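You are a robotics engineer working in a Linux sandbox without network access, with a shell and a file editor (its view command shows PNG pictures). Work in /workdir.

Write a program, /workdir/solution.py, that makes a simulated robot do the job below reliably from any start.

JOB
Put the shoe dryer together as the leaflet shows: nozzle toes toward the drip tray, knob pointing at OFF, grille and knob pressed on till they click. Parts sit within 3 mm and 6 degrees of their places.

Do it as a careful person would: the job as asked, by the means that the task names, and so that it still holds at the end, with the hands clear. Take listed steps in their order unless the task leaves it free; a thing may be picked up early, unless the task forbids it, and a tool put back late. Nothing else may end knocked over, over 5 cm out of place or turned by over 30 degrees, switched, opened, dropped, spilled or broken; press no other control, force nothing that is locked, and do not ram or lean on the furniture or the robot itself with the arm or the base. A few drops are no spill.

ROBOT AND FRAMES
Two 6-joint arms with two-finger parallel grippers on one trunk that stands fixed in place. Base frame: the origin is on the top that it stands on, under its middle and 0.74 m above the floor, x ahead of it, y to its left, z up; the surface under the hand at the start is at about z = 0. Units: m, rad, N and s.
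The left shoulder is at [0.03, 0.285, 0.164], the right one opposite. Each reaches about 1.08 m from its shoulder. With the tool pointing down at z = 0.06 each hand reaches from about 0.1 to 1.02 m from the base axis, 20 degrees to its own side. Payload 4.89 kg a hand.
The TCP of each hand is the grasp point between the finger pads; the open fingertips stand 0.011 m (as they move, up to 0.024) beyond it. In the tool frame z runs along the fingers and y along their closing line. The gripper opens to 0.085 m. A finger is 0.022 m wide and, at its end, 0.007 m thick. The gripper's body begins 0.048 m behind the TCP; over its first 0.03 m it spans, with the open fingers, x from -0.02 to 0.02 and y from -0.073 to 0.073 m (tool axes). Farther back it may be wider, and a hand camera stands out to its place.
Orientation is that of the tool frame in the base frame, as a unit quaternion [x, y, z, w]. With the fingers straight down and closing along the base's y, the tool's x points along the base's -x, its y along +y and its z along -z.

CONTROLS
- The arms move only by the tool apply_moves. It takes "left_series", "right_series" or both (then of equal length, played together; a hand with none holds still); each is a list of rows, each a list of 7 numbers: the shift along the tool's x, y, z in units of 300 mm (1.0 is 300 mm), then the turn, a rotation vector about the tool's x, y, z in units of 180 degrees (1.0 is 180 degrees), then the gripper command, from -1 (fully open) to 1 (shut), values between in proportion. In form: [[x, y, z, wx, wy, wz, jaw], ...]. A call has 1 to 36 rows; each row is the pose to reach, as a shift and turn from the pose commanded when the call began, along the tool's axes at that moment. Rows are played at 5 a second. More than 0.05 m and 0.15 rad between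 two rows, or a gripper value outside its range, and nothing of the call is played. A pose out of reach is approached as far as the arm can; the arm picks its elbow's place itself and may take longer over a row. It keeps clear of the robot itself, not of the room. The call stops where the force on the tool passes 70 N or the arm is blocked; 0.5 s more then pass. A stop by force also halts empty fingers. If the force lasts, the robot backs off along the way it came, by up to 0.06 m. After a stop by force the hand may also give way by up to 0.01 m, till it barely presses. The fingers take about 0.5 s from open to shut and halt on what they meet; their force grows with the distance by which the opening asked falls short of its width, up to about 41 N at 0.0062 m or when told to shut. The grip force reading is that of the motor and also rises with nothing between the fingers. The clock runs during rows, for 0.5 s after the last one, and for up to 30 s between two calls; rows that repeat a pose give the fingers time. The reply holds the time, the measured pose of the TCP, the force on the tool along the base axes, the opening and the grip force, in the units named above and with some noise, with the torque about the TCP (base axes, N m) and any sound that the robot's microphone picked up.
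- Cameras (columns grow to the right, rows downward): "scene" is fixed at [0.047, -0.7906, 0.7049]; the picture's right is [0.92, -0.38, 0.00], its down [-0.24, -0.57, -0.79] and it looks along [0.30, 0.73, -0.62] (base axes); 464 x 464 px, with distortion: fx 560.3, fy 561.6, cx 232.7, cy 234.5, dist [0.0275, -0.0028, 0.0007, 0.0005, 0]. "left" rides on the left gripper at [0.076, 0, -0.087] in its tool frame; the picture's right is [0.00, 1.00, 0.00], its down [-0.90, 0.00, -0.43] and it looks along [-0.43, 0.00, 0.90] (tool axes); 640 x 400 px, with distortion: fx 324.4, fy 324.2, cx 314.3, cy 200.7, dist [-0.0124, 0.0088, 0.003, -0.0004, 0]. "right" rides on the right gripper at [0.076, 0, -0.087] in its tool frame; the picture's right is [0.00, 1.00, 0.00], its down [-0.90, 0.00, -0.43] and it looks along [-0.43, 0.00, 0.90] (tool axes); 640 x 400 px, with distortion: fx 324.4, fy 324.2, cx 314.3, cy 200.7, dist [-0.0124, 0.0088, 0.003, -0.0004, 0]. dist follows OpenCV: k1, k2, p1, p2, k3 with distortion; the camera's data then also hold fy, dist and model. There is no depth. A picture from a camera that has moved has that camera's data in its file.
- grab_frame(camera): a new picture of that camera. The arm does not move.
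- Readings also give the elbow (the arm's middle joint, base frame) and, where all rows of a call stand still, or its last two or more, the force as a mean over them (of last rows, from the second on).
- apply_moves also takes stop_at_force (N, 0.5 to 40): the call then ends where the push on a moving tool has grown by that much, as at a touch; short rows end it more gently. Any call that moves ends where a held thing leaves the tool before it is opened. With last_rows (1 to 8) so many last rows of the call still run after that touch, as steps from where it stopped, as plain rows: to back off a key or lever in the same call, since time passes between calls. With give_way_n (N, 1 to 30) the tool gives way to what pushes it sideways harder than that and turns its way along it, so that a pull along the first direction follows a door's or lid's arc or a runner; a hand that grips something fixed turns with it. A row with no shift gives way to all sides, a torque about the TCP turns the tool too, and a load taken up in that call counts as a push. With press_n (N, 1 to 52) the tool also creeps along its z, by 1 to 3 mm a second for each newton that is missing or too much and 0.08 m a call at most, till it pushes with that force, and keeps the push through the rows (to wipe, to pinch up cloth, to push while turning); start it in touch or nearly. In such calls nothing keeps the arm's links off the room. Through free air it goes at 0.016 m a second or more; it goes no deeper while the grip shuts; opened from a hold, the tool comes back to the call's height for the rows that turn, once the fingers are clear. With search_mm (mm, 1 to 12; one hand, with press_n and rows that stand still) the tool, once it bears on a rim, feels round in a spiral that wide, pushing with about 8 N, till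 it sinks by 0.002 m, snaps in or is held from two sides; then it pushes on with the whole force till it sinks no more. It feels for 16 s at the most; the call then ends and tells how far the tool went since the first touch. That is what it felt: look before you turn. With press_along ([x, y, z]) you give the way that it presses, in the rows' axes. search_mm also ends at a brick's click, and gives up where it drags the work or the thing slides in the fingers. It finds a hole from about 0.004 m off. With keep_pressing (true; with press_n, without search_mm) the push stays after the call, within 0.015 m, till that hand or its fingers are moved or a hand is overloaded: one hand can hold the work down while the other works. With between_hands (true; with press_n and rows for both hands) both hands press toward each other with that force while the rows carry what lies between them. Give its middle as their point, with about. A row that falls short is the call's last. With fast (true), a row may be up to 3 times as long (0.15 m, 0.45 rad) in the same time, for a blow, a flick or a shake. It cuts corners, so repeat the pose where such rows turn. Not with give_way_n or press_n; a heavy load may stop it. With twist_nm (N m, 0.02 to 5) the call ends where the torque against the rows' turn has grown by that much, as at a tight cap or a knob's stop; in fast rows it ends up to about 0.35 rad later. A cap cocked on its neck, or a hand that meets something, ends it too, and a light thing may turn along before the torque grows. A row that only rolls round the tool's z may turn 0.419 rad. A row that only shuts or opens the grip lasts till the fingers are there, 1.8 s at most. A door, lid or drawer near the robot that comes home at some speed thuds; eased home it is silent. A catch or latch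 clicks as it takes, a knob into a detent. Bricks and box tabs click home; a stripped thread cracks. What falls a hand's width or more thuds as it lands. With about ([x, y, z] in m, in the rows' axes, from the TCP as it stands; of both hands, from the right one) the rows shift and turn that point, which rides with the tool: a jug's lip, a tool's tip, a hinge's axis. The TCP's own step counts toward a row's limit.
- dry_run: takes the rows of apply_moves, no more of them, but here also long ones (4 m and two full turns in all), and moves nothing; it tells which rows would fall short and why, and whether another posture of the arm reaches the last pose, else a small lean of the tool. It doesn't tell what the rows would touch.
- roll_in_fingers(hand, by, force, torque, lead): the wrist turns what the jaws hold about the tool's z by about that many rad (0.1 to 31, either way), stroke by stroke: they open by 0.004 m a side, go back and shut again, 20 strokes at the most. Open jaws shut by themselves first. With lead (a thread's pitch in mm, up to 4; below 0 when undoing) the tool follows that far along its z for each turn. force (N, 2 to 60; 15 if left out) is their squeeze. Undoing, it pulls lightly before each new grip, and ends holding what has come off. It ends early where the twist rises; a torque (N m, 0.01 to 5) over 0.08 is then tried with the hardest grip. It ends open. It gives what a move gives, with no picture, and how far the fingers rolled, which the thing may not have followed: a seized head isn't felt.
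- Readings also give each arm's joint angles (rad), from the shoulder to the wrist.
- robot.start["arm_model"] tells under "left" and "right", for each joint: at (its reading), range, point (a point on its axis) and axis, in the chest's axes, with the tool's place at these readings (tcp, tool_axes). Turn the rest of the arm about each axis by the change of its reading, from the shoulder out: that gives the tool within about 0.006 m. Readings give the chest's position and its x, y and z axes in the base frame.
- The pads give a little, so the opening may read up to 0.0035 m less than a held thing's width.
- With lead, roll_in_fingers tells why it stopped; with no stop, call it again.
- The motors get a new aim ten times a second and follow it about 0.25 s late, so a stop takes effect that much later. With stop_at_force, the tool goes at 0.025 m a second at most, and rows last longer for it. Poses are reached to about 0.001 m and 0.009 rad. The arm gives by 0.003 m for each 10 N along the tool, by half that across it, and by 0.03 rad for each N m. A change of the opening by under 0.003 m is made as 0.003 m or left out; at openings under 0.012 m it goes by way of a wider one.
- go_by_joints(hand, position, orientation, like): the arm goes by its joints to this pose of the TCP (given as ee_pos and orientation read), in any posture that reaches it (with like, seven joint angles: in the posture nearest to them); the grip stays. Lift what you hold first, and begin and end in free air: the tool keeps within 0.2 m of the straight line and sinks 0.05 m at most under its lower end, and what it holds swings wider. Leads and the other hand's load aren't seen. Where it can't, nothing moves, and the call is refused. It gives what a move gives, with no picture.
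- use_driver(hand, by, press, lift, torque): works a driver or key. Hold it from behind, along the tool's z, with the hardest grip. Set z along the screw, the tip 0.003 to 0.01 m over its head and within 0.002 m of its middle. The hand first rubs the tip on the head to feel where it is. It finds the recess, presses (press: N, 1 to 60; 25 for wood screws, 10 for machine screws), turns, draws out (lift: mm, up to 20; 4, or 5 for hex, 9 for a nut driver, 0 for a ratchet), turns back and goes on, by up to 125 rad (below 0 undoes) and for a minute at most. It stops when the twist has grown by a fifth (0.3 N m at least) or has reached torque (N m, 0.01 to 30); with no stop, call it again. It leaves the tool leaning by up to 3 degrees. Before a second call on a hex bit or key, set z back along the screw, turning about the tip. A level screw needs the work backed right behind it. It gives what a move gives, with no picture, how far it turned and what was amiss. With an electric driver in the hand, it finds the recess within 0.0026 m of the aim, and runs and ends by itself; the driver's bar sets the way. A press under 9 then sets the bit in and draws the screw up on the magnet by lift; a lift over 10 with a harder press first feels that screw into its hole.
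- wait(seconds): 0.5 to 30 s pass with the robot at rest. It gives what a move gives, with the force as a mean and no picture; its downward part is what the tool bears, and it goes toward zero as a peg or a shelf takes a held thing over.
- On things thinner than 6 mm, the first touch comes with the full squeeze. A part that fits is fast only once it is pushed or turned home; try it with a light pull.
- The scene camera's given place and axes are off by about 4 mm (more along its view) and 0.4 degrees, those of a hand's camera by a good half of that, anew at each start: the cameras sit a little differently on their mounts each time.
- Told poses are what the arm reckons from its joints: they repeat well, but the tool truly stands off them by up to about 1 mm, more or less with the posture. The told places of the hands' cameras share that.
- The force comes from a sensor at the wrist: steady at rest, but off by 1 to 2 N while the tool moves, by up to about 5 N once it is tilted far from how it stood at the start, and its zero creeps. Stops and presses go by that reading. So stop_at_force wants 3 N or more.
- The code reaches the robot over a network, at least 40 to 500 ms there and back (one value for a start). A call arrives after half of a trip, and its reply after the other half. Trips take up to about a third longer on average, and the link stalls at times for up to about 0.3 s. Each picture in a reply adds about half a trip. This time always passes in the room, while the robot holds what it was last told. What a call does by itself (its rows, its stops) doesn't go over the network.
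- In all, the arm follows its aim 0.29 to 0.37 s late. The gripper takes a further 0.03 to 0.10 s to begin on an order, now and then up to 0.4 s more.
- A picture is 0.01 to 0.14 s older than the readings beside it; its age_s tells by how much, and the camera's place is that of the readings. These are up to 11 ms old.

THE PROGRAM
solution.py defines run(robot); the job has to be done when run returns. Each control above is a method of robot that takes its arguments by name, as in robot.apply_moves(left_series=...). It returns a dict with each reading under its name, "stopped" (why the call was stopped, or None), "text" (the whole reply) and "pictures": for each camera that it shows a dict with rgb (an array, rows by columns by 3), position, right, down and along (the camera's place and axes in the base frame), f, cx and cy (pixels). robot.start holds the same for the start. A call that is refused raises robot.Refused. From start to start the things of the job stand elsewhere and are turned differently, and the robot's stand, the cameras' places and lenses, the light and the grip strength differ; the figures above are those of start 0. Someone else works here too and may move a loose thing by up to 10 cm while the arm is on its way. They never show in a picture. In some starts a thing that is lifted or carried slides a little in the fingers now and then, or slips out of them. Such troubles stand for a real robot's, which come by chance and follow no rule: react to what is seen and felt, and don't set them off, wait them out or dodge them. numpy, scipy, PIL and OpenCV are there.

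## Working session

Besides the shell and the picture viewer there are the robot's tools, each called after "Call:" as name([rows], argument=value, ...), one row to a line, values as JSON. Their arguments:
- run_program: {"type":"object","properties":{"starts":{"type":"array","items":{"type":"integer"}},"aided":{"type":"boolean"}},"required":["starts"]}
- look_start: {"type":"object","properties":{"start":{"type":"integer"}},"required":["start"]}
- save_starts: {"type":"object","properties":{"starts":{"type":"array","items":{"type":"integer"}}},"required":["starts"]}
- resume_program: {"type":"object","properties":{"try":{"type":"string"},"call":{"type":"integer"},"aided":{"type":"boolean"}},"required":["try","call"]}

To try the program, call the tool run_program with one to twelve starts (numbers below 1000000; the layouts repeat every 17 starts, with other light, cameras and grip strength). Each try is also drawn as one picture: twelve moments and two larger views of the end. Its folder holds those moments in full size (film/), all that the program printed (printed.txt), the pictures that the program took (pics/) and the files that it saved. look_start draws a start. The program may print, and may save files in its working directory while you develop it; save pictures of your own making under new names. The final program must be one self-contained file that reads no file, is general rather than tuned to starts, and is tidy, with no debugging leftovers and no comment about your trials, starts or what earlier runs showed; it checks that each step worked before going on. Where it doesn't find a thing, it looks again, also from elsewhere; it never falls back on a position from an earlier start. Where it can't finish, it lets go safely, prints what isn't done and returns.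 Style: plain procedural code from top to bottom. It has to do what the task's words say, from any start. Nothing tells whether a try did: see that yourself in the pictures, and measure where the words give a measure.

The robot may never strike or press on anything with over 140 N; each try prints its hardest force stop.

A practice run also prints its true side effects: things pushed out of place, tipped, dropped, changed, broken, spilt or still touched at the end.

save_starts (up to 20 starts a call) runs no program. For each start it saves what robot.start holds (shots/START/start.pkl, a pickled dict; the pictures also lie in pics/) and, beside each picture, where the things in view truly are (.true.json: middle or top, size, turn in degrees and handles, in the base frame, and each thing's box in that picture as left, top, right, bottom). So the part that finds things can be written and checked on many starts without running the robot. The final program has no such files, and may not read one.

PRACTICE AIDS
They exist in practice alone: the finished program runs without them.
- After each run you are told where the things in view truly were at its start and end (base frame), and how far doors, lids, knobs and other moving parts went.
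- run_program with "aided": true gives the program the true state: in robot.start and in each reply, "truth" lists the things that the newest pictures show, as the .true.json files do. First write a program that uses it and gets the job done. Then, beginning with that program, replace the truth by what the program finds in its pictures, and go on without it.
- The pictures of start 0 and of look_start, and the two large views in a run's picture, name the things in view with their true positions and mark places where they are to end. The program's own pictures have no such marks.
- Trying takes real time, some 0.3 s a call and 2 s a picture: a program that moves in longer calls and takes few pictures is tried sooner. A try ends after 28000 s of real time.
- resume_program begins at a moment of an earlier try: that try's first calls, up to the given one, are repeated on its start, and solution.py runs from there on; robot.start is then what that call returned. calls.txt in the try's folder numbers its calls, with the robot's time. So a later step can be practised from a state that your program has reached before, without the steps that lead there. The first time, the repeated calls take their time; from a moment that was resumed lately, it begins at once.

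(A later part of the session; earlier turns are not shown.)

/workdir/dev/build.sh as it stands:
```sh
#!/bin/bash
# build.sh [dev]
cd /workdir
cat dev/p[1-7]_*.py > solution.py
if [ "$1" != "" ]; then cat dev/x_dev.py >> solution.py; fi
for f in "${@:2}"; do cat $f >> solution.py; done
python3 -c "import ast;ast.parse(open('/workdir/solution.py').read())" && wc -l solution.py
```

```bash
cd /workdir; mkdir -p dev/bak34; cp dev/p[1-7]_*.py dev/bak34/; bash dev/build.sh dev; cat dev/x_dev.py; cat dev/lg.sh
```

```text
2471 solution.py


# ================================================================ dev wrapper
import pickle, time, traceback, sys, copy, builtins
_LOG = open("log.txt", "w")
_REC = []
_KIND = {'dryer body': 'body', 'fan wheel': 'wheel', 'charcoal filter': 'filter', 'drip tray': 'tray', 'air tube': 'tube',
         'shoe nozzle': 'nozzle', 'fan grille': 'grille', 'timer knob': 'knob', 'dryer leaflet': 'leaflet'}
_N = [0]
def _log(*a):
    _LOG.write(f"[{_N[0]:3d} {state['reading'].get('time_s', 0):6.1f}] " + " ".join(map(str, a)) + "\n"); _LOG.flush()
def print(*a):
    if 'broken off' in str(a[0]): _log(traceback.format_exc())
    _log("PRINT", *a); builtins.print(f"[{state['reading'].get('time_s', 0):.0f}]", *a)
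def _p(P):
    return f"{np.round(P[:3, 3] * 1000, 1).tolist()} yaw {heading(P):.1f} tilt {np.degrees(np.arccos(np.clip(abs(P[2, 2]), 0, 1))):.1f}"
def _d(A, B):
    d = difference(A, B); return f"{np.round(d[:3] * 1000, 2).tolist()} {np.round(np.degrees(d[3:]), 2).tolist()}"
class _Robot:
    def __init__(s, r): s.r = r; s.start = r.start; s.Refused = r.Refused
    def apply_moves(s, **k):
        _N[0] += 1
        h = 'left' if 'left_series' in k else 'right'
        try: o = s.r.apply_moves(**k)
        except Exception as e: _log('   REFUSED', e, k); raise
        who = [f.name for f in traceback.extract_stack()[-7:-1] if f.name not in ('play', 'w', 'run', '<module>', 'assemble')]
        state['reading'] = o
        _log('    ', h[0], '/'.join(who[-3:]), len(k[h + '_series']), {a: b for a, b in k.items() if 'series' not in a and a != 'press_along'} or '',
             np.round(np.array(o[h + '_ee_pos']) * 1000, 1).tolist(), 'F', o.get(h + '_mean force', o[h + '_ft_force']), 'T', o[h + '_ft_torque'], 'w', o[h + '_grip_width'],
             ('STOP ' + o['stopped'][:90]) if o['stopped'] else '', ('HEARD ' + str(o['heard'])) if o.get('heard') else '')
        if 'search_mm' in k: _log('      ', o['text'][:600].replace('\n', ' '))
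        return o
    def grab_frame(s, camera):
        _N[0] += 1
        o = s.r.grab_frame(camera=camera)
        who = [f.name for f in traceback.extract_stack()[-7:-1] if f.name not in ('take_view', 'w', 'run', '<module>', 'assemble')]
        c = dict(o['pictures'][camera]); rgb = c.pop('rgb')
        c.update(png=cv2.imencode('.png', np.asarray(rgb)[..., ::-1])[1].tobytes(), hand=camera, tag='/'.join(who[-3:]), call=_N[0], truth=o.get('truth'),
                 reading={k: v for k, v in state['reading'].items() if k not in ('pictures', 'truth', 'arm_model')},
                 state=copy.deepcopy({k: v for k, v in state.items() if k not in ('robot', 'reading')},
                                     {id(t['as gripped'][1]): None for t in state['things'] + list(state['held'].values()) if 'as gripped' in t}))
        _REC.append(c); _log('     view', len(_REC) - 1, camera, c['tag'], 'age', c.get('age_s'))
        _TRUTH[:] = o.get('truth') or []
        return o
    def dry_run(s, **k):
        _N[0] += 1
        o = s.r.dry_run(**k)
        if 'short' in o['text']: _log('     DRY', o['text'][:300])
        return o
    def __getattr__(s, n): return getattr(s.r, n)
_TRUTH = []
def _truth(kind, P):
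    c = carry(P, MODELS[kind]['middle'])
    ts = [t for t in _TRUTH if _KIND.get(t['name']) == kind]
    if not ts: return ''
    t = min(ts, key=lambda t: np.linalg.norm(t['centre'] - c))
    Q = shift(*t['centre'][:2], t['foot_top_z'][0]) @ turn('z', t['yaw']) @ shift(y={'body': .03, 'nozzle': .014}.get(kind, 0))
    return f"TRUE {np.round(Q[:3, 3] * 1000, 0).tolist()} yaw {t['yaw']} tilt {t['tilt']}"
def _wrap(name, before=None, after=None):
    f = globals()[name]
    def w(*a, **k):
        t0 = time.process_time(); b = before(*a, **k) if before else None
        try: o = f(*a, **k)
        except Trouble as e:
            _log(' !', name, e); raise
        if after: after(o, b, time.process_time() - t0, *a, **k)
        return o
    globals()[name] = w
def _things(*a, **k):
    for t in state['things']: _log('   thing', t['kind'], _p(t['pose']), 'worth %.2f' % t['worth'], 'seat', t.get('seat'))
    _log('   walls', state['far wall'], state['left wall'], state['right edge'])
_LASTFIT = [None]
_wrap('fit_model', after=lambda o, *a, **k: _LASTFIT.__setitem__(0, o))
_wrap('explore', after=_things); _wrap('find_lost', before=lambda: missing(), after=lambda o, b, t: b and _log('  still missing', missing()))
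_wrap('calibrate', after=lambda o, b, t, h, *a: _log('  calibrate', h, _d(state['mount'][h], state['told mount'][h]), 'body', _p(o[0]), 'agree %.2f' % o[1], 'cpu %.1f' % t))
_wrap('fill_seat', before=lambda n: _log('SEAT', n, SEATS[n][0]))
_wrap('take', before=lambda p, pl: _log(' take', p['kind'], _p(p['pose']), pl['hand'], 'tilt', pl['tilt'], 'width', pl['width'], 'open %.3f' % pl['opening'], 'score %.4f' % pl['score'], 'goal', _p(pl['goal'])))
_wrap('note_grip', before=lambda h: state['held'][h]['in hand'], after=lambda o, b, t, h: _log('  grip', _d(state['held'][h]['in hand'], b), 'sup %.2f seen %.2f' % (_LASTFIT[0]['support'], _LASTFIT[0]['seen']), _p(held_pose(h)), _truth(state['held'][h]['kind'], held_pose(h))))
_wrap('measure_held', before=lambda h, v: state['held'][h]['in hand'], after=lambda o, b, t, h, v: _log('  held', _d(state['held'][h]['in hand'], b) if (state['held'][h]['in hand'] != b).any() else 'same', _p(held_pose(h)), _truth(state['held'][h]['kind'], held_pose(h))))
_wrap('measure_body', before=lambda v: state['body']['pose'], after=lambda o, b, t, v: _log('  body', _d(state['body']['pose'], b), 'sup %.2f seen %.2f' % (_LASTFIT[0]['support'], _LASTFIT[0]['seen']), _p(state['body']['pose']), _truth('body', state['body']['pose'])))
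_wrap('fit_seated', after=lambda o, b, t, v, p: _log('  seated', p['kind'], _p(inverse(state['body']['pose']) @ o['pose']), 'sup %.2f seen %.2f' % (o['support'], o['seen']), _p(o['pose']), _truth(p['kind'], p['pose'])))
_wrap('fit_at_seat', after=lambda o, b, t, v, k, n, p: _log('  at seat', k, n, o['home'], 'sup %.2f seen %.2f worth %.2f' % (o['support'], o['seen'], o['worth']), _p(inverse(state['body']['pose']) @ o['pose']), _truth(k, o['pose'])))
_wrap('lose', before=lambda t: _log('  LOSE', t['kind'], _p(t['pose']), 'sup %.2f seen %.2f' % (_LASTFIT[0]['support'], _LASTFIT[0]['seen']), _LASTFIT[0].get('worth')))
_wrap('go', after=lambda o, b, t, h, T, *a, **k: None if o and t < 3 else _log('  go', h, o, _p(T), 'cpu %.1f' % t))
_wrap('plan_help', after=lambda o, b, t, *a: _log('  plan_help', bool(o), 'cpu %.1f' % t))
_wrap('detect_closely', after=lambda o, b, t, v, k, *a: _log('  closely', k, len(v), _p(o['pose']), 'up %.2f worth %.2f' % (o['pose'][2, 2], o['worth']), np.round(middle(o) * 1000), _truth(k, o['pose']), 'cpu %.0f' % t))
_wrap('detect_roughly', after=lambda o, b, t, v, k, *a: _log('  roughly', k, len(v), o is not None and _p(o), 'cpu %.0f' % t))
_wrap('drag', before=lambda p, pl: _log(' DRAG', p['kind'], _p(p['pose']), pl['hand'], pl['way'].round(3), _p(p['pose'] @ pl['tool'])))
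_wrap('recover', before=lambda: _log('RECOVER')); _wrap('inspect', before=lambda: _log('INSPECT')); _wrap('leave', before=lambda: _log('LEAVE'))
_PECKS = {}
_wrap('press', before=lambda h, f, r, *a, **k: _PECKS.__setitem__(state['held'][h]['kind'], _PECKS.get(state['held'][h]['kind'], 0) + (f == 6) + 10 * (f == 12) + 100 * (f == 10)))
_run = run
def run(robot):
    t0 = time.time()
    try: _run(_Robot(robot))
    except BaseException:
        print(traceback.format_exc()[-1500:])
    finally:
        pickle.dump(_REC, open('rec.pkl', 'wb'))
        if 'body' in state: _things()
        builtins.print('pecks', _PECKS, 'views', len(_REC), 'calls', _N[0], 'real %.0f cpu %.0f' % (time.time() - t0, time.process_time()))
#!/bin/bash
# lg.sh RUN FROM TO [exclude-regex]
awk -v a=$2 -v b=$3 '{n=substr($0,2,4); gsub(/[^0-9 ]/,"",n); split(n,p," "); if (p[1]+0>=a && p[1]+0<=b) print}' /workdir/runs/$1/log.txt | grep -v "${4:-hold_at\|view }" | sed 's/fill_seat\///; s/stopped in row//; s/the force on the tool changed by as.*//; s/(\(left\|right\) hand)://; s/stop_at_force/saf/; s/  */ /g; s/, /,/g' | cut -c1-${W:-170}
```

Call:
run_program(starts=[99,100,101,102,103,104,105,106,107,108,109,110], aided=false)

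```text
start 99: the program ran to its end; ended at 715 s after 364 calls; force stops 0; side effects: none; picture: runs/034_start99/film.png
truly, at the start (base frame, m): dryer body middle [0.32, -0.059, 0.04], turned -88.0 degrees; fan wheel middle [0.137, -0.127, 0.014], turned -87.0 degrees; charcoal filter middle [0.319, 0.175, 0.027], turned -166.0 degrees; drip tray middle [0.197, 0.286, 0.011], turned -98.0 degrees; air tube middle [0.143, 0.106, 0.048], turned 78.0 degrees; air tube middle [0.448, 0.183, 0.048], turned 113.0 degrees; air tube middle [0.296, 0.366, 0.048], turned 42.0 degrees; air tube middle [0.465, 0.022, 0.048], turned 58.0 degrees; shoe nozzle middle [0.379, -0.283, 0.049], turned 163.0 degrees; shoe nozzle middle [0.471, -0.394, 0.049], turned 50.0 degrees; fan grille middle [0.195, -0.364, 0.012], turned -99.0 degrees; timer knob middle [0.26, -0.456, 0.01], turned -64.0 degrees; dryer leaflet middle [0.617, -0.037, 0.133], turned -88.0 degrees
truly, at the end (base frame, m): dryer body middle [0.32, -0.059, 0.04], turned -88.0 degrees; fan wheel middle [0.35, -0.058, 0.036], turned -60.0 degrees; charcoal filter middle [0.349, 0.012, 0.049], turned 92.0 degrees; drip tray middle [0.261, -0.06, 0.025], turned -88.0 degrees; air tube middle [0.353, -0.178, 0.183], turned 92.0 degrees; air tube middle [0.347, 0.062, 0.108], turned 92.0 degrees; air tube middle [0.347, 0.062, 0.183], turned -88.0 degrees; air tube middle [0.353, -0.178, 0.108], turned 92.0 degrees; shoe nozzle middle [0.333, 0.062, 0.259], turned -89.0 degrees; shoe nozzle middle [0.339, -0.179, 0.259], turned -88.0 degrees; fan grille middle [0.35, -0.058, 0.066], turned 50.0 degrees; timer knob middle [0.342, -0.128, 0.07], turned -88.0 degrees
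[324] no way to the grille
[329] no way to the grille
[715] The shoe dryer is put together.
pecks {'filter': 1, 'wheel': 1, 'knob': 1, 'grille': 1, 'tray': 1, 'tube': 4, 'nozzle': 2} views 87 calls 364 real 648 cpu 50

start 100: the program ran to its end; ended at 1610 s after 638 calls; force stops 0; side effects: none; picture: runs/034_start100/film.png
truly, at the start (base frame, m): dryer body middle [0.301, -0.016, 0.04], turned -91.0 degrees; charcoal filter middle [0.399, 0.199, 0.027], turned 17.0 degrees; drip tray middle [0.189, 0.334, 0.011], turned 99.0 degrees; air tube middle [0.469, -0.038, 0.048], turned -82.0 degrees; air tube middle [0.363, 0.302, 0.048], turned 60.0 degrees; air tube middle [0.477, 0.077, 0.048], turned -24.0 degrees; air tube middle [0.322, 0.407, 0.048], turned -97.0 degrees; shoe nozzle middle [0.49, -0.257, 0.049], turned -180.0 degrees; shoe nozzle middle [0.37, -0.335, 0.049], turned -81.0 degrees; fan grille middle [0.147, -0.305, 0.012], turned 17.0 degrees; timer knob middle [0.311, -0.41, 0.01], turned 50.0 degrees; dryer leaflet middle [0.618, 0.023, 0.133], turned -89.0 degrees
truly, at the end (base frame, m): dryer body middle [0.301, -0.016, 0.04], turned -91.0 degrees; charcoal filter middle [0.332, 0.054, 0.049], turned 89.0 degrees; drip tray middle [0.243, -0.015, 0.025], turned -91.0 degrees; air tube middle [0.329, -0.137, 0.108], turned -91.0 degrees; air tube middle [0.328, -0.137, 0.183], turned 89.0 degrees; air tube middle [0.334, 0.103, 0.108], turned -91.0 degrees; air tube middle [0.335, 0.104, 0.183], turned -91.0 degrees; shoe nozzle middle [0.314, -0.136, 0.259], turned -92.0 degrees; shoe nozzle middle [0.32, 0.104, 0.259], turned -92.0 degrees; fan grille middle [0.331, -0.017, 0.066], turned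 76.0 degrees; timer knob middle [0.32, -0.086, 0.07], turned -91.0 degrees; dryer leaflet middle [0.618, 0.023, 0.133], turned -89.0 degrees
[187] the filter is not in the fingers
[362] the filter is not in the fingers
[579] the right arm was stopped on its way: stopped in row 7 (right hand): the held thing left the tool; the commanded pose is now the measured one
[579] the filter is not in the fingers
[804] no way to the grille
[812] no way to the grille
[821] no way to the grille
[903] the tray has swung in the fingers
[1312] the right arm was stopped on its way: stopped in row 13 (right hand): the held thing left the tool; the commanded pose is now the measured one
[1312] the nozzle is not in the fingers
[1610] The shoe dryer is put together.
pecks {'filter': 2, 'wheel': 1, 'knob': 1, 'grille': 1, 'tray': 1, 'tube': 4, 'nozzle': 2} views 153 calls 638 real 1153 cpu 138

start 101: the program ran to its end; ended at 755 s after 374 calls; force stops 0; side effects: none; picture: runs/034_start101/film.png
truly, at the start (base frame, m): dryer body middle [0.387, 0.062, 0.04], turned -89.0 degrees; fan wheel middle [0.16, -0.035, 0.014], turned 122.0 degrees; charcoal filter middle [0.204, 0.162, 0.027], turned 95.0 degrees; drip tray middle [0.245, 0.421, 0.011], turned -100.0 degrees; air tube middle [0.348, 0.373, 0.048], turned 138.0 degrees; air tube middle [0.031, 0.158, 0.048], turned 163.0 degrees; air tube middle [0.437, 0.49, 0.048], turned 23.0 degrees; air tube middle [0.327, 0.466, 0.048], turned 10.0 degrees; shoe nozzle middle [0.364, -0.165, 0.049], turned 110.0 degrees; shoe nozzle middle [0.516, -0.209, 0.049], turned 14.0 degrees; fan grille middle [0.112, -0.177, 0.012], turned 18.0 degrees; timer knob middle [0.253, -0.338, 0.01], turned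 -164.0 degrees; dryer leaflet middle [0.61, 0.075, 0.133], turned -91.0 degrees
truly, at the end (base frame, m): dryer body middle [0.387, 0.062, 0.04], turned -89.0 degrees; fan wheel middle [0.417, 0.063, 0.036], turned 151.0 degrees; charcoal filter middle [0.417, 0.133, 0.049], turned 91.0 degrees; drip tray middle [0.328, 0.062, 0.025], turned -89.0 degrees; air tube middle [0.419, -0.057, 0.108], turned 91.0 degrees; air tube middle [0.415, 0.183, 0.183], turned -89.0 degrees; air tube middle [0.415, 0.183, 0.108], turned -89.0 degrees; air tube middle [0.419, -0.058, 0.183], turned -89.0 degrees; shoe nozzle middle [0.405, -0.057, 0.259], turned -89.0 degrees; shoe nozzle middle [0.401, 0.183, 0.259], turned -88.0 degrees; fan grille middle [0.417, 0.063, 0.066], turned 49.0 degrees; timer knob middle [0.408, -0.007, 0.07], turned -88.0 degrees; dryer leaflet middle [0.61, 0.075, 0.133], turned -91.0 degrees
[755] The shoe dryer is put together.
pecks {'filter': 1, 'wheel': 1, 'knob': 1, 'grille': 1, 'tray': 1, 'tube': 4, 'nozzle': 2} views 93 calls 374 real 708 cpu 66

start 102: the program ran to its end; ended at 772 s after 363 calls; force stops 0; side effects: none; picture: runs/034_start102/film.png
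truly, at the start (base frame, m): dryer body middle [0.316, -0.023, 0.04], turned -87.0 degrees; fan wheel middle [0.053, -0.206, 0.014], turned 81.0 degrees; charcoal filter middle [0.459, 0.239, 0.027], turned 162.0 degrees; drip tray middle [0.409, 0.37, 0.011], turned 1.0 degrees; air tube middle [0.07, 0.117, 0.048], turned -124.0 degrees; air tube middle [0.353, 0.224, 0.048], turned -170.0 degrees; air tube middle [0.47, -0.117, 0.048], turned 15.0 degrees; air tube middle [0.164, 0.084, 0.048], turned -147.0 degrees; shoe nozzle middle [0.47, -0.211, 0.049], turned 27.0 degrees; shoe nozzle middle [0.414, -0.324, 0.049], turned -156.0 degrees; fan grille middle [0.205, -0.334, 0.012], turned -172.0 degrees; timer knob middle [0.441, -0.432, 0.01], turned -141.0 degrees; dryer leaflet middle [0.617, -0.047, 0.133], turned -90.0 degrees
truly, at the end (base frame, m): dryer body middle [0.316, -0.023, 0.04], turned -87.0 degrees; fan wheel middle [0.346, -0.021, 0.036], turned 113.0 degrees; charcoal filter middle [0.343, 0.048, 0.049], turned 93.0 degrees; drip tray middle [0.258, -0.025, 0.025], turned 93.0 degrees; air tube middle [0.341, 0.099, 0.183], turned -88.0 degrees; air tube middle [0.352, -0.142, 0.183], turned -87.0 degrees; air tube middle [0.352, -0.141, 0.108], turned -87.0 degrees; air tube middle [0.341, 0.099, 0.108], turned 93.0 degrees; shoe nozzle middle [0.338, -0.142, 0.259], turned -87.0 degrees; shoe nozzle middle [0.327, 0.099, 0.259], turned -88.0 degrees; fan grille middle [0.346, -0.021, 0.066], turned -142.0 degrees; timer knob middle [0.339, -0.092, 0.07], turned -87.0 degrees
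[772] The shoe dryer is put together.
pecks {'filter': 1, 'wheel': 1, 'knob': 1, 'grille': 1, 'tray': 1, 'tube': 4, 'nozzle': 2} views 87 calls 363 real 699 cpu 49

start 103: the program ran to its end; ended at 667 s after 352 calls; force stops 0; side effects: none; picture: runs/034_start103/film.png
truly, at the start (base frame, m): dryer body middle [0.283, 0.043, 0.04], turned -88.0 degrees; fan wheel middle [0.097, -0.133, 0.014], turned 9.0 degrees; charcoal filter middle [0.177, 0.339, 0.027], turned 3.0 degrees; drip tray middle [0.29, 0.404, 0.011], turned -68.0 degrees; air tube middle [0.459, 0.058, 0.048], turned -26.0 degrees; air tube middle [0.455, 0.24, 0.048], turned -24.0 degrees; air tube middle [0.479, -0.102, 0.048], turned 149.0 degrees; air tube middle [0.452, 0.397, 0.048], turned -168.0 degrees; shoe nozzle middle [0.397, -0.197, 0.049], turned 136.0 degrees; shoe nozzle middle [0.36, -0.345, 0.049], turned -37.0 degrees; fan grille middle [0.127, -0.254, 0.012], turned -125.0 degrees; timer knob middle [0.2, -0.381, 0.01], turned -4.0 degrees; dryer leaflet middle [0.617, 0.053, 0.133], turned -90.0 degrees
truly, at the end (base frame, m): dryer body middle [0.283, 0.043, 0.04], turned -88.0 degrees; fan wheel middle [0.313, 0.044, 0.036], turned 15.0 degrees; charcoal filter middle [0.312, 0.114, 0.049], turned -88.0 degrees; drip tray middle [0.225, 0.041, 0.025], turned -88.0 degrees; air tube middle [0.31, 0.163, 0.108], turned -88.0 degrees; air tube middle [0.317, -0.076, 0.183], turned -88.0 degrees; air tube middle [0.317, -0.076, 0.108], turned 92.0 degrees; air tube middle [0.31, 0.163, 0.183], turned 92.0 degrees; shoe nozzle middle [0.303, -0.076, 0.259], turned -89.0 degrees; shoe nozzle middle [0.295, 0.163, 0.259], turned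 -89.0 degrees; fan grille middle [0.313, 0.044, 0.066], turned -93.0 degrees; timer knob middle [0.305, -0.027, 0.07], turned -88.0 degrees; dryer leaflet middle [0.617, 0.053, 0.133], turned -90.0 degrees
[667] The shoe dryer is put together.
pecks {'filter': 1, 'wheel': 1, 'knob': 1, 'grille': 1, 'tray': 1, 'tube': 4, 'nozzle': 2} views 84 calls 352 real 572 cpu 38

start 104: the program ran to its end; ended at 866 s after 451 calls; force stops 0; side effects: none; picture: runs/034_start104/film.png
truly, at the start (base frame, m): dryer body middle [0.304, -0.052, 0.04], turned -91.0 degrees; fan wheel middle [0.483, -0.354, 0.014], turned -7.0 degrees; charcoal filter middle [0.536, 0.232, 0.027], turned -128.0 degrees; drip tray middle [0.259, 0.277, 0.011], turned -77.0 degrees; air tube middle [0.354, 0.402, 0.048], turned -94.0 degrees; air tube middle [0.366, 0.327, 0.048], turned 113.0 degrees; air tube middle [0.15, 0.322, 0.048], turned 80.0 degrees; air tube middle [0.544, 0.306, 0.048], turned 0.0 degrees; shoe nozzle middle [0.328, -0.332, 0.049], turned 133.0 degrees; shoe nozzle middle [0.357, -0.48, 0.049], turned 84.0 degrees; timer knob middle [0.208, -0.419, 0.01], turned 8.0 degrees; dryer leaflet middle [0.564, -0.061, 0.133], turned -91.0 degrees
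truly, at the end (base frame, m): dryer body middle [0.304, -0.052, 0.04], turned -91.0 degrees; fan wheel middle [0.334, -0.052, 0.036], turned 46.0 degrees; charcoal filter middle [0.336, 0.017, 0.049], turned -91.0 degrees; drip tray middle [0.245, -0.05, 0.025], turned -91.0 degrees; air tube middle [0.332, -0.172, 0.183], turned -91.0 degrees; air tube middle [0.337, 0.068, 0.108], turned 89.0 degrees; air tube middle [0.336, 0.068, 0.183], turned -91.0 degrees; air tube middle [0.332, -0.172, 0.108], turned -92.0 degrees; shoe nozzle middle [0.322, 0.069, 0.259], turned -91.0 degrees; shoe nozzle middle [0.317, -0.172, 0.259], turned -91.0 degrees; fan grille middle [0.334, -0.052, 0.066], turned 19.0 degrees; timer knob middle [0.323, -0.122, 0.07], turned -91.0 degrees
[181] the wheel is not in the fingers
[384] no way to the grille
[398] no way to the grille
[866] The shoe dryer is put together.
pecks {'filter': 2, 'wheel': 1, 'knob': 1, 'grille': 1, 'tray': 1, 'tube': 4, 'nozzle': 2} views 104 calls 451 real 758 cpu 58

start 105: the program ran to its end; ended at 864 s after 396 calls; force stops 0; side effects: none; picture: runs/034_start105/film.png
truly, at the start (base frame, m): dryer body middle [0.283, -0.074, 0.04], turned -95.0 degrees; fan wheel middle [0.075, -0.283, 0.014], turned -157.0 degrees; charcoal filter middle [0.432, 0.142, 0.027], turned 175.0 degrees; drip tray middle [0.107, 0.201, 0.011], turned -101.0 degrees; air tube middle [0.492, 0.274, 0.048], turned -7.0 degrees; air tube middle [0.44, 0.01, 0.048], turned -159.0 degrees; air tube middle [0.373, 0.295, 0.048], turned -148.0 degrees; air tube middle [0.387, 0.221, 0.048], turned -86.0 degrees; shoe nozzle middle [0.448, -0.259, 0.049], turned -42.0 degrees; shoe nozzle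 middle [0.401, -0.438, 0.049], turned 0.0 degrees; fan grille middle [0.273, -0.361, 0.012], turned 62.0 degrees; dryer leaflet middle [0.617, -0.047, 0.133], turned -90.0 degrees
truly, at the end (base frame, m): dryer body middle [0.283, -0.074, 0.04], turned -95.0 degrees; fan wheel middle [0.314, -0.077, 0.036], turned 60.0 degrees; charcoal filter middle [0.32, -0.008, 0.049], turned -95.0 degrees; drip tray middle [0.225, -0.069, 0.025], turned 85.0 degrees; air tube middle [0.324, 0.042, 0.108], turned -95.0 degrees; air tube middle [0.303, -0.197, 0.108], turned 85.0 degrees; air tube middle [0.303, -0.197, 0.183], turned 85.0 degrees; air tube middle [0.324, 0.042, 0.183], turned -95.0 degrees; shoe nozzle middle [0.31, 0.043, 0.259], turned -96.0 degrees; shoe nozzle middle [0.289, -0.195, 0.259], turned -96.0 degrees; fan grille middle [0.313, -0.077, 0.066], turned 87.0 degrees; timer knob middle [0.297, -0.146, 0.07], turned -95.0 degrees
[325] no way to the knob
[864] The shoe dryer is put together.
pecks {'filter': 1, 'wheel': 1, 'knob': 1, 'grille': 1, 'tray': 1, 'tube': 4, 'nozzle': 2} views 95 calls 396 real 730 cpu 63

start 106: the program ran to its end; ended at 883 s after 402 calls; force stops 0; side effects: none; picture: runs/034_start106/film.png
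truly, at the start (base frame, m): dryer body middle [0.303, -0.047, 0.04], turned -90.0 degrees; charcoal filter middle [0.185, 0.382, 0.027], turned 90.0 degrees; drip tray middle [0.202, 0.211, 0.011], turned 25.0 degrees; air tube middle [0.371, 0.333, 0.048], turned -13.0 degrees; air tube middle [0.447, -0.038, 0.048], turned -162.0 degrees; air tube middle [0.439, 0.098, 0.048], turned -44.0 degrees; air tube middle [0.445, 0.23, 0.048], turned 115.0 degrees; shoe nozzle middle [0.438, -0.3, 0.049], turned 85.0 degrees; shoe nozzle middle [0.444, -0.405, 0.049], turned -66.0 degrees; fan grille middle [0.229, -0.417, 0.012], turned 170.0 degrees; timer knob middle [0.427, -0.521, 0.01], turned 45.0 degrees; dryer leaflet middle [0.617, -0.047, 0.133], turned -90.0 degrees
truly, at the end (base frame, m): dryer body middle [0.303, -0.047, 0.04], turned -90.0 degrees; fan wheel middle [0.333, -0.047, 0.036], turned -128.0 degrees; charcoal filter middle [0.334, 0.023, 0.049], turned -90.0 degrees; drip tray middle [0.244, -0.046, 0.025], turned 90.0 degrees; air tube middle [0.333, -0.167, 0.183], turned -90.0 degrees; air tube middle [0.333, 0.072, 0.183], turned 90.0 degrees; air tube middle [0.333, -0.167, 0.108], turned -90.0 degrees; air tube middle [0.333, 0.073, 0.108], turned 90.0 degrees; shoe nozzle middle [0.319, -0.167, 0.259], turned -91.0 degrees; shoe nozzle middle [0.318, 0.073, 0.259], turned -90.0 degrees; fan grille middle [0.333, -0.047, 0.066], turned 155.0 degrees; timer knob middle [0.323, -0.117, 0.07], turned -89.0 degrees
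[301] the knob is not in the fingers
[882] The shoe dryer is put together.
pecks {'filter': 1, 'wheel': 1, 'knob': 1, 'grille': 1, 'tray': 1, 'tube': 4, 'nozzle': 2} views 96 calls 402 real 702 cpu 49

start 107: the program ran to its end; ended at 668 s after 351 calls; force stops 0; side effects: none; picture: runs/034_start107/film.png
truly, at the start (base frame, m): dryer body middle [0.303, 0.053, 0.04], turned -90.0 degrees; fan wheel middle [0.354, -0.205, 0.014], turned -9.0 degrees; charcoal filter middle [0.455, 0.4, 0.027], turned 106.0 degrees; drip tray middle [0.24, 0.384, 0.011], turned -75.0 degrees; air tube middle [0.453, -0.016, 0.048], turned 141.0 degrees; air tube middle [0.109, 0.17, 0.048], turned 151.0 degrees; air tube middle [0.409, 0.268, 0.048], turned -180.0 degrees; air tube middle [0.441, 0.058, 0.048], turned -5.0 degrees; shoe nozzle middle [0.443, -0.191, 0.049], turned -7.0 degrees; shoe nozzle middle [0.504, -0.33, 0.049], turned -167.0 degrees; fan grille middle [0.199, -0.208, 0.012], turned -49.0 degrees; timer knob middle [0.362, -0.329, 0.01], turned -56.0 degrees; dryer leaflet middle [0.617, 0.053, 0.133], turned -90.0 degrees
truly, at the end (base frame, m): dryer body middle [0.303, 0.053, 0.04], turned -90.0 degrees; fan wheel middle [0.333, 0.053, 0.036], turned 25.0 degrees; charcoal filter middle [0.333, 0.123, 0.049], turned 90.0 degrees; drip tray middle [0.244, 0.053, 0.025], turned -90.0 degrees; air tube middle [0.332, -0.067, 0.183], turned 90.0 degrees; air tube middle [0.333, -0.067, 0.108], turned 90.0 degrees; air tube middle [0.333, 0.173, 0.108], turned -90.0 degrees; air tube middle [0.333, 0.173, 0.183], turned -90.0 degrees; shoe nozzle middle [0.318, 0.173, 0.259], turned -89.0 degrees; shoe nozzle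 middle [0.318, -0.067, 0.259], turned -90.0 degrees; fan grille middle [0.333, 0.053, 0.066], turned -21.0 degrees; timer knob middle [0.323, -0.017, 0.07], turned -90.0 degrees; dryer leaflet middle [0.617, 0.053, 0.133], turned -90.0 degrees
[667] The shoe dryer is put together.
pecks {'filter': 1, 'wheel': 1, 'knob': 1, 'grille': 1, 'tray': 4, 'tube': 4, 'nozzle': 2} views 85 calls 351 real 625 cpu 46

start 108: the program ran to its end; ended at 708 s after 363 calls; force stops 0; side effects: none; picture: runs/034_start108/film.png
truly, at the start (base frame, m): dryer body middle [0.33, -0.056, 0.04], turned -4.0 degrees; charcoal filter middle [0.32, 0.311, 0.027], turned 63.0 degrees; drip tray middle [0.128, 0.217, 0.011], turned -143.0 degrees; air tube middle [0.477, 0.091, 0.048], turned 177.0 degrees; air tube middle [0.381, 0.236, 0.048], turned -144.0 degrees; air tube middle [0.288, 0.223, 0.048], turned -11.0 degrees; air tube middle [0.412, 0.382, 0.048], turned 125.0 degrees; shoe nozzle middle [0.246, -0.219, 0.049], turned 73.0 degrees; shoe nozzle middle [0.4, -0.291, 0.049], turned 129.0 degrees; fan grille middle [0.219, -0.349, 0.012], turned -102.0 degrees; timer knob middle [0.345, -0.465, 0.01], turned 106.0 degrees; dryer leaflet middle [0.617, -0.047, 0.133], turned -90.0 degrees
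truly, at the end (base frame, m): dryer body middle [0.33, -0.056, 0.04], turned -4.0 degrees; fan wheel middle [0.332, -0.025, 0.036], turned 151.0 degrees; charcoal filter middle [0.262, -0.021, 0.049], turned -4.0 degrees; drip tray middle [0.325, -0.115, 0.025], turned 176.0 degrees; air tube middle [0.452, -0.035, 0.108], turned 176.0 degrees; air tube middle [0.212, -0.017, 0.108], turned 176.0 degrees; air tube middle [0.452, -0.035, 0.183], turned -4.0 degrees; air tube middle [0.212, -0.017, 0.183], turned 176.0 degrees; shoe nozzle middle [0.45, -0.049, 0.259], turned -4.0 degrees; shoe nozzle middle [0.21, -0.031, 0.259], turned -5.0 degrees; fan grille middle [0.332, -0.026, 0.066], turned -80.0 degrees; timer knob middle [0.401, -0.041, 0.07], turned -4.0 degrees
[708] The shoe dryer is put together.
pecks {'filter': 1, 'wheel': 1, 'knob': 1, 'grille': 1, 'tray': 1, 'tube': 4, 'nozzle': 2} views 87 calls 363 real 632 cpu 48

start 109: the program ran to its end; ended at 775 s after 385 calls; force stops 0; side effects: none; picture: runs/034_start109/film.png
truly, at the start (base frame, m): dryer body middle [0.303, -0.047, 0.04], turned -90.0 degrees; fan wheel middle [0.196, -0.301, 0.014], turned -175.0 degrees; charcoal filter middle [0.508, 0.206, 0.027], turned 95.0 degrees; drip tray middle [0.113, 0.125, 0.011], turned 85.0 degrees; air tube middle [0.455, -0.06, 0.048], turned -83.0 degrees; air tube middle [0.405, 0.177, 0.048], turned 88.0 degrees; air tube middle [0.257, 0.294, 0.048], turned 75.0 degrees; air tube middle [0.429, 0.252, 0.048], turned 28.0 degrees; shoe nozzle middle [0.388, -0.284, 0.049], turned -119.0 degrees; shoe nozzle middle [0.362, -0.438, 0.049], turned 151.0 degrees; fan grille middle [0.202, -0.408, 0.012],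 turned -168.0 degrees; timer knob middle [0.244, -0.507, 0.01], turned 72.0 degrees; dryer leaflet middle [0.611, -0.074, 0.133], turned -86.0 degrees
truly, at the end (base frame, m): dryer body middle [0.303, -0.047, 0.04], turned -90.0 degrees; fan wheel middle [0.333, -0.047, 0.036], turned -144.0 degrees; charcoal filter middle [0.333, 0.023, 0.049], turned 90.0 degrees; drip tray middle [0.244, -0.047, 0.025], turned -90.0 degrees; air tube middle [0.333, -0.167, 0.108], turned -90.0 degrees; air tube middle [0.333, -0.167, 0.183], turned 90.0 degrees; air tube middle [0.332, 0.073, 0.183], turned 90.0 degrees; air tube middle [0.333, 0.073, 0.108], turned 90.0 degrees; shoe nozzle middle [0.318, 0.073, 0.259], turned -90.0 degrees; shoe nozzle middle [0.318, -0.167, 0.259], turned -90.0 degrees; fan grille middle [0.333, -0.047, 0.066], turned -149.0 degrees; timer knob middle [0.323, -0.117, 0.07], turned -90.0 degrees
[775] The shoe dryer is put together.
pecks {'filter': 1, 'wheel': 1, 'knob': 1, 'grille': 1, 'tray': 1, 'tube': 4, 'nozzle': 2} views 92 calls 385 real 692 cpu 56

start 110: the program ran to its end; ended at 745 s after 337 calls; force stops 0; side effects: none; picture: runs/034_start110/film.png
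truly, at the start (base frame, m): dryer body middle [0.269, -0.003, 0.04], turned 166.0 degrees; fan wheel middle [0.222, -0.198, 0.014], turned 166.0 degrees; charcoal filter middle [0.356, 0.337, 0.027], turned -26.0 degrees; drip tray middle [0.266, 0.36, 0.011], turned -97.0 degrees; air tube middle [0.359, 0.249, 0.048], turned 41.0 degrees; air tube middle [0.369, 0.417, 0.048], turned -73.0 degrees; air tube middle [0.134, 0.233, 0.048], turned 86.0 degrees; air tube middle [0.425, 0.199, 0.048], turned -5.0 degrees; shoe nozzle middle [0.369, -0.193, 0.049], turned 96.0 degrees; shoe nozzle middle [0.387, -0.299, 0.049], turned -108.0 degrees; fan grille middle [0.109, -0.277, 0.012], turned 148.0 degrees; timer knob middle [0.454, -0.377, 0.01], turned 114.0 degrees; dryer leaflet middle [0.599, -0.016, 0.133], turned -90.0 degrees
truly, at the end (base frame, m): dryer body middle [0.269, -0.003, 0.04], turned 166.0 degrees; fan wheel middle [0.262, -0.032, 0.036], turned -177.0 degrees; charcoal filter middle [0.33, -0.049, 0.049], turned 166.0 degrees; drip tray middle [0.283, 0.054, 0.025], turned 166.0 degrees; air tube middle [0.379, -0.061, 0.108], turned -14.0 degrees; air tube middle [0.145, -0.004, 0.108], turned 166.0 degrees; air tube middle [0.379, -0.061, 0.183], turned 166.0 degrees; air tube middle [0.146, -0.004, 0.183], turned -13.0 degrees; shoe nozzle middle [0.149, 0.01, 0.259], turned 166.0 degrees; shoe nozzle middle [0.382, -0.047, 0.259], turned 166.0 degrees; fan grille middle [0.262, -0.032, 0.066], turned 164.0 degrees; timer knob middle [0.196, -0.006, 0.07], turned 167.0 degrees
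[744] The shoe dryer is put together.
pecks {'filter': 1, 'wheel': 1, 'knob': 1, 'grille': 1, 'tray': 1, 'tube': 4, 'nozzle': 2} views 82 calls 337 real 666 cpu 42
```

View /workdir/runs/034_start100/film.png

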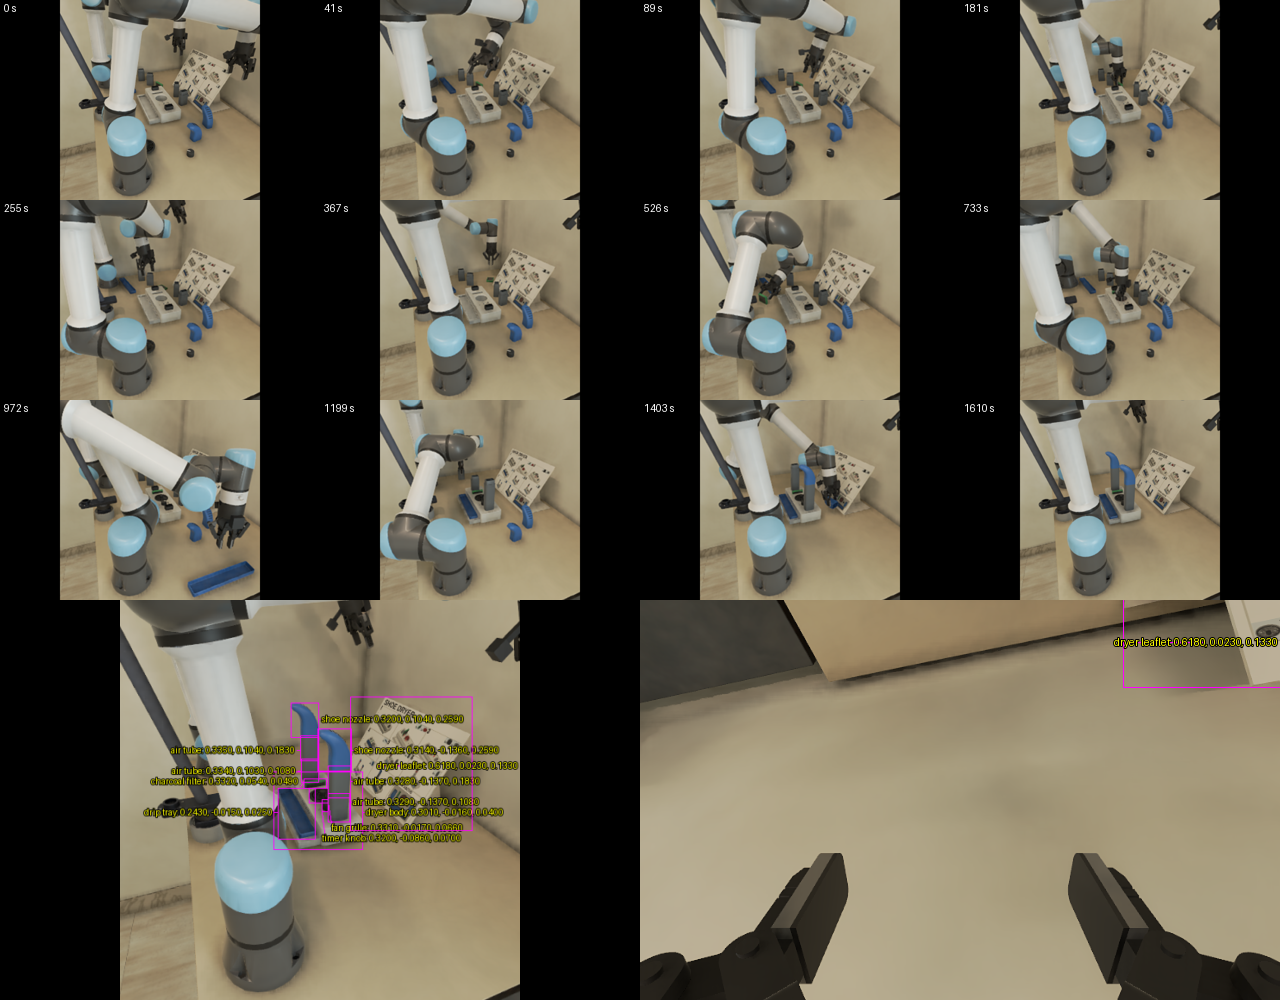

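```bash
cd /workdir; grep -n "PRINT\| take \|SEAT\|STOP\|HEARD" runs/034_start100/log.txt | cut -c1-230 | head -70
```

```text
74:[ 50  132.9] SEAT 0 filter
75:[ 50  132.9]  take filter [403.7, 200.0, -0.0] yaw 16.8 tilt 5.1 left tilt 0 width 0.014 open 0.038 score 0.0349 goal [333.0, 53.4, 22.0] yaw 88.7 tilt 0.0
87:[ 62  187.2]      l fill_seat/take 10 {'stop_at_force': 12} [396.0, 197.6, 106.0] F [0.2, 0.2, 0.4] T [-0.02, 0.03, -0.01] w 0.0 STOP stopped in row 10 (left hand): the held thing left the tool; the commanded pose is now the 
89:[ 62  187.2]  ! take the filter is not in the fingers
91:[ 62  187.2] PRINT the filter is not in the fingers
123:[ 84  249.5] SEAT 0 filter
125:[ 84  249.5]  take filter [397.2, 198.7, 6.7] yaw -27.6 tilt 89.2 left tilt 0 width 0.0535 open 0.077 score 0.0191 goal [563.2, 334.4, 7.0] yaw -150.0 tilt 90.0
142:[102  299.3]      l fill_seat/set_down/glide 24 {'stop_at_force': 3} [539.6, 321.5, 23.5] F [0.1, -0.4, 1.6] T [0.07, 0.05, 0.01] w 0.0541 STOP stopped in row 11 (left hand): the force on the tool changed by as much as was ask
171:[111  321.2] SEAT 0 filter
173:[111  321.2]  take filter [516.9, 308.5, 5.1] yaw -166.3 tilt 88.2 left tilt 0 width 0.0535 open 0.077 score 0.0221 goal [563.2, 307.6, 7.0] yaw -30.0 tilt 90.0
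188:[127  361.8]      l fill_seat/set_down/glide 19 {'stop_at_force': 5} [540.2, 320.8, 94.3] F [0.3, 0.1, 1.5] T [0.0, 0.05, -0.01] w 0.0 STOP stopped in row 8 (left hand): the held thing left the tool; the commanded pose is now 
191:[127  361.8] PRINT the filter is not in the fingers
245:[140  391.3] SEAT 0 filter
247:[140  391.3]  take filter [517.0, 334.0, 6.6] yaw -71.5 tilt 89.8 left tilt 0 width 0.0535 open 0.077 score 0.0208 goal [563.2, 307.6, 7.0] yaw 150.0 tilt 90.0
263:[157  441.0]      l fill_seat/set_down/glide 23 {'stop_at_force': 3} [539.9, 321.0, 23.5] F [0.5, -0.4, 1.8] T [0.09, -0.02, 0.0] w 0.0541 STOP stopped in row 11 (left hand): the force on the tool changed by as much as was ask
292:[166  458.1] SEAT 0 filter
294:[166  458.1]  take filter [563.9, 308.4, 6.1] yaw -173.1 tilt 89.6 right tilt -30 width 0.0695 open 0.085 score 0.0042 goal [120.0, 111.0, 0.0] yaw -150.0 tilt 0.0
312:[185  523.8]      r fill_seat/set_down/glide 23 {'stop_at_force': 3} [134.5, 119.2, 43.6] F [0.1, 0.8, 0.7] T [-0.05, 0.05, 0.15] w 0.07 STOP stopped in row 11 (right hand): the force on the tool changed by as much as was aske
323:[194  546.7] SEAT 0 filter
324:[194  546.7]  take filter [121.2, 112.0, -0.0] yaw -150.7 tilt 0.0 right tilt 0 width 0.014 open 0.038 score 0.0350 goal [333.0, 53.3, 22.0] yaw 88.7 tilt 0.0
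336:[206  579.1]      r go_over/go/follow 17  [205.4, 100.9, 186.5] F [0.3, 0.1, -0.6] T [-0.02, 0.06, -0.01] w 0.0 STOP stopped in row 7 (right hand): the held thing left the tool; the commanded pose is now the HEARD thud
339:[206  579.1] PRINT the right arm was stopped on its way: stopped in row 7 (right hand): the held thing left the tool; the commanded pose is now the measured one
342:[206  579.1] PRINT the filter is not in the fingers
369:[226  630.9] SEAT 0 filter
370:[226  630.9]  take filter [178.2, 105.8, -0.0] yaw -2.2 tilt 0.0 right tilt 0 width 0.014 open 0.038 score 0.0356 goal [332.8, 53.2, 22.0] yaw -91.3 tilt 0.0
392:[245  671.0]      r insert/feel_in/glide 22 {'stop_at_force': 3.5} [332.1, 53.5, 107.4] F [1.5, -0.5, -0.1] T [0.06, 0.06, 0.0] w 0.0139 STOP stopped in row 13 (right hand): the force on the tool changed by as much as was aske
394:[247  676.3]      r insert/feel_in/glide 10 {'stop_at_force': 3.5} [332.6, 53.4, 87.7] F [1.6, -0.4, 0.3] T [0.07, 0.03, 0.0] w 0.0139 STOP stopped in row 10 (right hand): the force on the tool changed by as much as was asked;
402:[252  686.0] SEAT 1 wheel
403:[252  686.0]  take wheel [147.9, -197.6, 0.0] yaw 0.1 tilt 0.0 left tilt 0 width 0.016 open 0.040 score 0.0363 goal [330.9, -16.8, 22.0] yaw 28.7 tilt 0.0
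426:[272  733.5]      l insert/feel_in/glide 22 {'stop_at_force': 3.5} [331.4, -15.9, 63.3] F [0.0, -0.8, 1.2] T [0.09, -0.03, 0.0] w 0.016 STOP stopped in row 22 (left hand): the force on the tool changed by as much as was asked;
433:[277  742.8] SEAT 2 knob
434:[277  742.8]  take knob [311.7, -409.4, -0.0] yaw 51.4 tilt 0.0 left tilt 0 width 0.031 open 0.055 score 0.0289 goal [319.6, -86.2, 60.0] yaw -91.3 tilt 0.0
456:[296  781.1]      l insert/feel_in/glide 8 {'stop_at_force': 3.5} [320.1, -86.8, 90.6] F [0.6, -0.6, 2.2] T [0.06, 0.04, 0.0] w 0.0309 STOP stopped in row 8 (left hand): the force on the tool changed by as much as was asked; t
460:[299  787.2]      l insert/feel_in/press 10 {'press_n': 26} [320.5, -86.9, 88.3] F [-3.32, 4.0, 22.58] T [0.24, 0.16, -0.06] w 0.0309  HEARD snap
466:[302  792.8] SEAT 3 grille
467:[302  792.8]  take grille [147.3, -304.8, 0.0] yaw 1.1 tilt 0.0 left tilt 0 width 0.018 open 0.042 score 0.0328 goal [331.8, -16.5, 54.0] yaw 28.7 tilt 0.0
473:[306  804.3]  ! take no way to the grille
475:[306  804.3] PRINT no way to the grille
477:[306  804.3] SEAT 3 grille
478:[306  804.3]  take grille [147.3, -304.8, 0.0] yaw 1.1 tilt 0.0 left tilt 0 width 0.018 open 0.042 score 0.0318 goal [331.8, -16.5, 54.0] yaw 148.7 tilt 0.0
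483:[309  811.9]  ! take no way to the grille
485:[309  811.9] PRINT no way to the grille
487:[309  811.9] SEAT 3 grille
488:[309  811.9]  take grille [147.3, -304.8, 0.0] yaw 1.1 tilt 0.0 left tilt 0 width 0.018 open 0.042 score 0.0246 goal [331.8, -16.5, 54.0] yaw -31.3 tilt 0.0
493:[312  821.0]  ! take no way to the grille
495:[312  821.0] PRINT no way to the grille
498:[313  824.3] SEAT 3 grille
499:[313  824.3]  take grille [147.3, -304.8, 0.0] yaw 1.1 tilt 0.0 left tilt 0 width 0.018 open 0.042 score 0.0241 goal [331.8, -16.5, 54.0] yaw 58.7 tilt 0.0
521:[332  861.7]      l insert/feel_in/glide 6 {'stop_at_force': 3.5} [331.0, -15.8, 94.7] F [-0.2, -1.2, 1.9] T [0.09, -0.12, 0.0] w 0.018 STOP stopped in row 6 (left hand): the force on the tool changed by as much as was asked; 
523:[334  866.9]      l insert/feel_in/press 10 {'press_n': 26} [331.4, -16.1, 92.2] F [-4.93, 1.56, 22.83] T [0.14, 0.12, -0.02] w 0.018  HEARD snap
529:[337  872.1] SEAT 4 tray
530:[337  872.1]  take tray [188.3, 335.7, -0.0] yaw 98.6 tilt 0.0 right tilt 0 width 0.003 open 0.027 score 0.0338 goal [242.5, -14.4, 14.0] yaw 88.7 tilt 0.0
547:[352  903.2] PRINT the tray has swung in the fingers
554:[359  926.9]      r put_away/set_down/glide 23 {'stop_at_force': 3} [412.1, -570.8, 37.5] F [1.8, -0.6, 0.9] T [0.05, 0.18, 0.01] w 0.0027 STOP stopped in row 11 (right hand): the force on the tool changed by as much as was as
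565:[368  951.1] SEAT 4 tray
566:[368  951.1]  take tray [360.2, -549.5, 0.0] yaw 179.9 tilt 0.0 right tilt 0 width 0.003 open 0.027 score 0.0330 goal [242.5, -14.4, 14.0] yaw -91.3 tilt 0.0
588:[387 1008.5]      r insert/feel_in/glide 8 {'stop_at_force': 3.5} [220.6, -61.9, 52.1] F [1.4, 0.8, 1.9] T [-0.22, 0.22, -0.01] w 0.0027 STOP stopped in row 8 (right hand): the force on the tool changed by as much as was asked
598:[393 1018.6] SEAT 5 tube
599:[393 1018.6]  take tube [469.3, -38.2, 0.0] yaw 96.8 tilt 0.0 right tilt 0 width 0.036 open 0.060 score 0.0363 goal [328.6, -136.9, 60.0] yaw 88.7 tilt 0.0
621:[412 1056.8]      r insert/feel_in/glide 13 {'stop_at_force': 3.5} [328.3, -136.8, 133.3] F [2.1, -0.1, 1.0] T [0.03, 0.24, -0.01] w 0.036 STOP stopped in row 13 (right hand): the force on the tool changed by as much as was as
629:[417 1066.3] SEAT 6 tube
630:[417 1066.3]  take tube [477.0, 77.2, 0.0] yaw 156.5 tilt 0.0 right tilt 0 width 0.036 open 0.060 score 0.0353 goal [333.7, 103.0, 60.0] yaw 88.7 tilt 0.0
652:[436 1105.1]      r insert/feel_in/glide 13 {'stop_at_force': 3.5} [333.8, 103.6, 133.7] F [1.6, -0.3, 1.3] T [0.0, 0.33, 0.0] w 0.036 STOP stopped in row 13 (right hand): the force on the tool changed by as much as was asked;
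660:[441 1114.9] SEAT 7 tube
661:[441 1114.9]  take tube [363.3, 301.7, 0.0] yaw 59.4 tilt 0.0 left tilt 0 width 0.036 open 0.060 score 0.0347 goal [328.5, -136.8, 135.0] yaw 88.7 tilt 0.0
686:[461 1160.9]      l insert/feel_in/glide 13 {'stop_at_force': 3.5} [328.1, -136.9, 209.0] F [0.1, -0.2, 2.9] T [0.02, 0.02, -0.01] w 0.036 STOP stopped in row 13 (left hand): the force on the tool changed by as much as was ask
694:[466 1170.3] SEAT 8 tube
695:[466 1170.3]  take tube [322.5, 407.3, -0.0] yaw 82.5 tilt 0.0 right tilt 0 width 0.036 open 0.060 score 0.0319 goal [334.5, 103.0, 135.0] yaw 88.7 tilt 0.0
728:[491 1226.0] SEAT 9 nozzle
729:[491 1226.0]  take nozzle [490.5, -271.7, 0.0] yaw -178.8 tilt 0.0 right tilt 0 width 0.041 open 0.065 score 0.0335 goal [328.8, -136.6, 210.0] yaw -91.3 tilt 0.0
```

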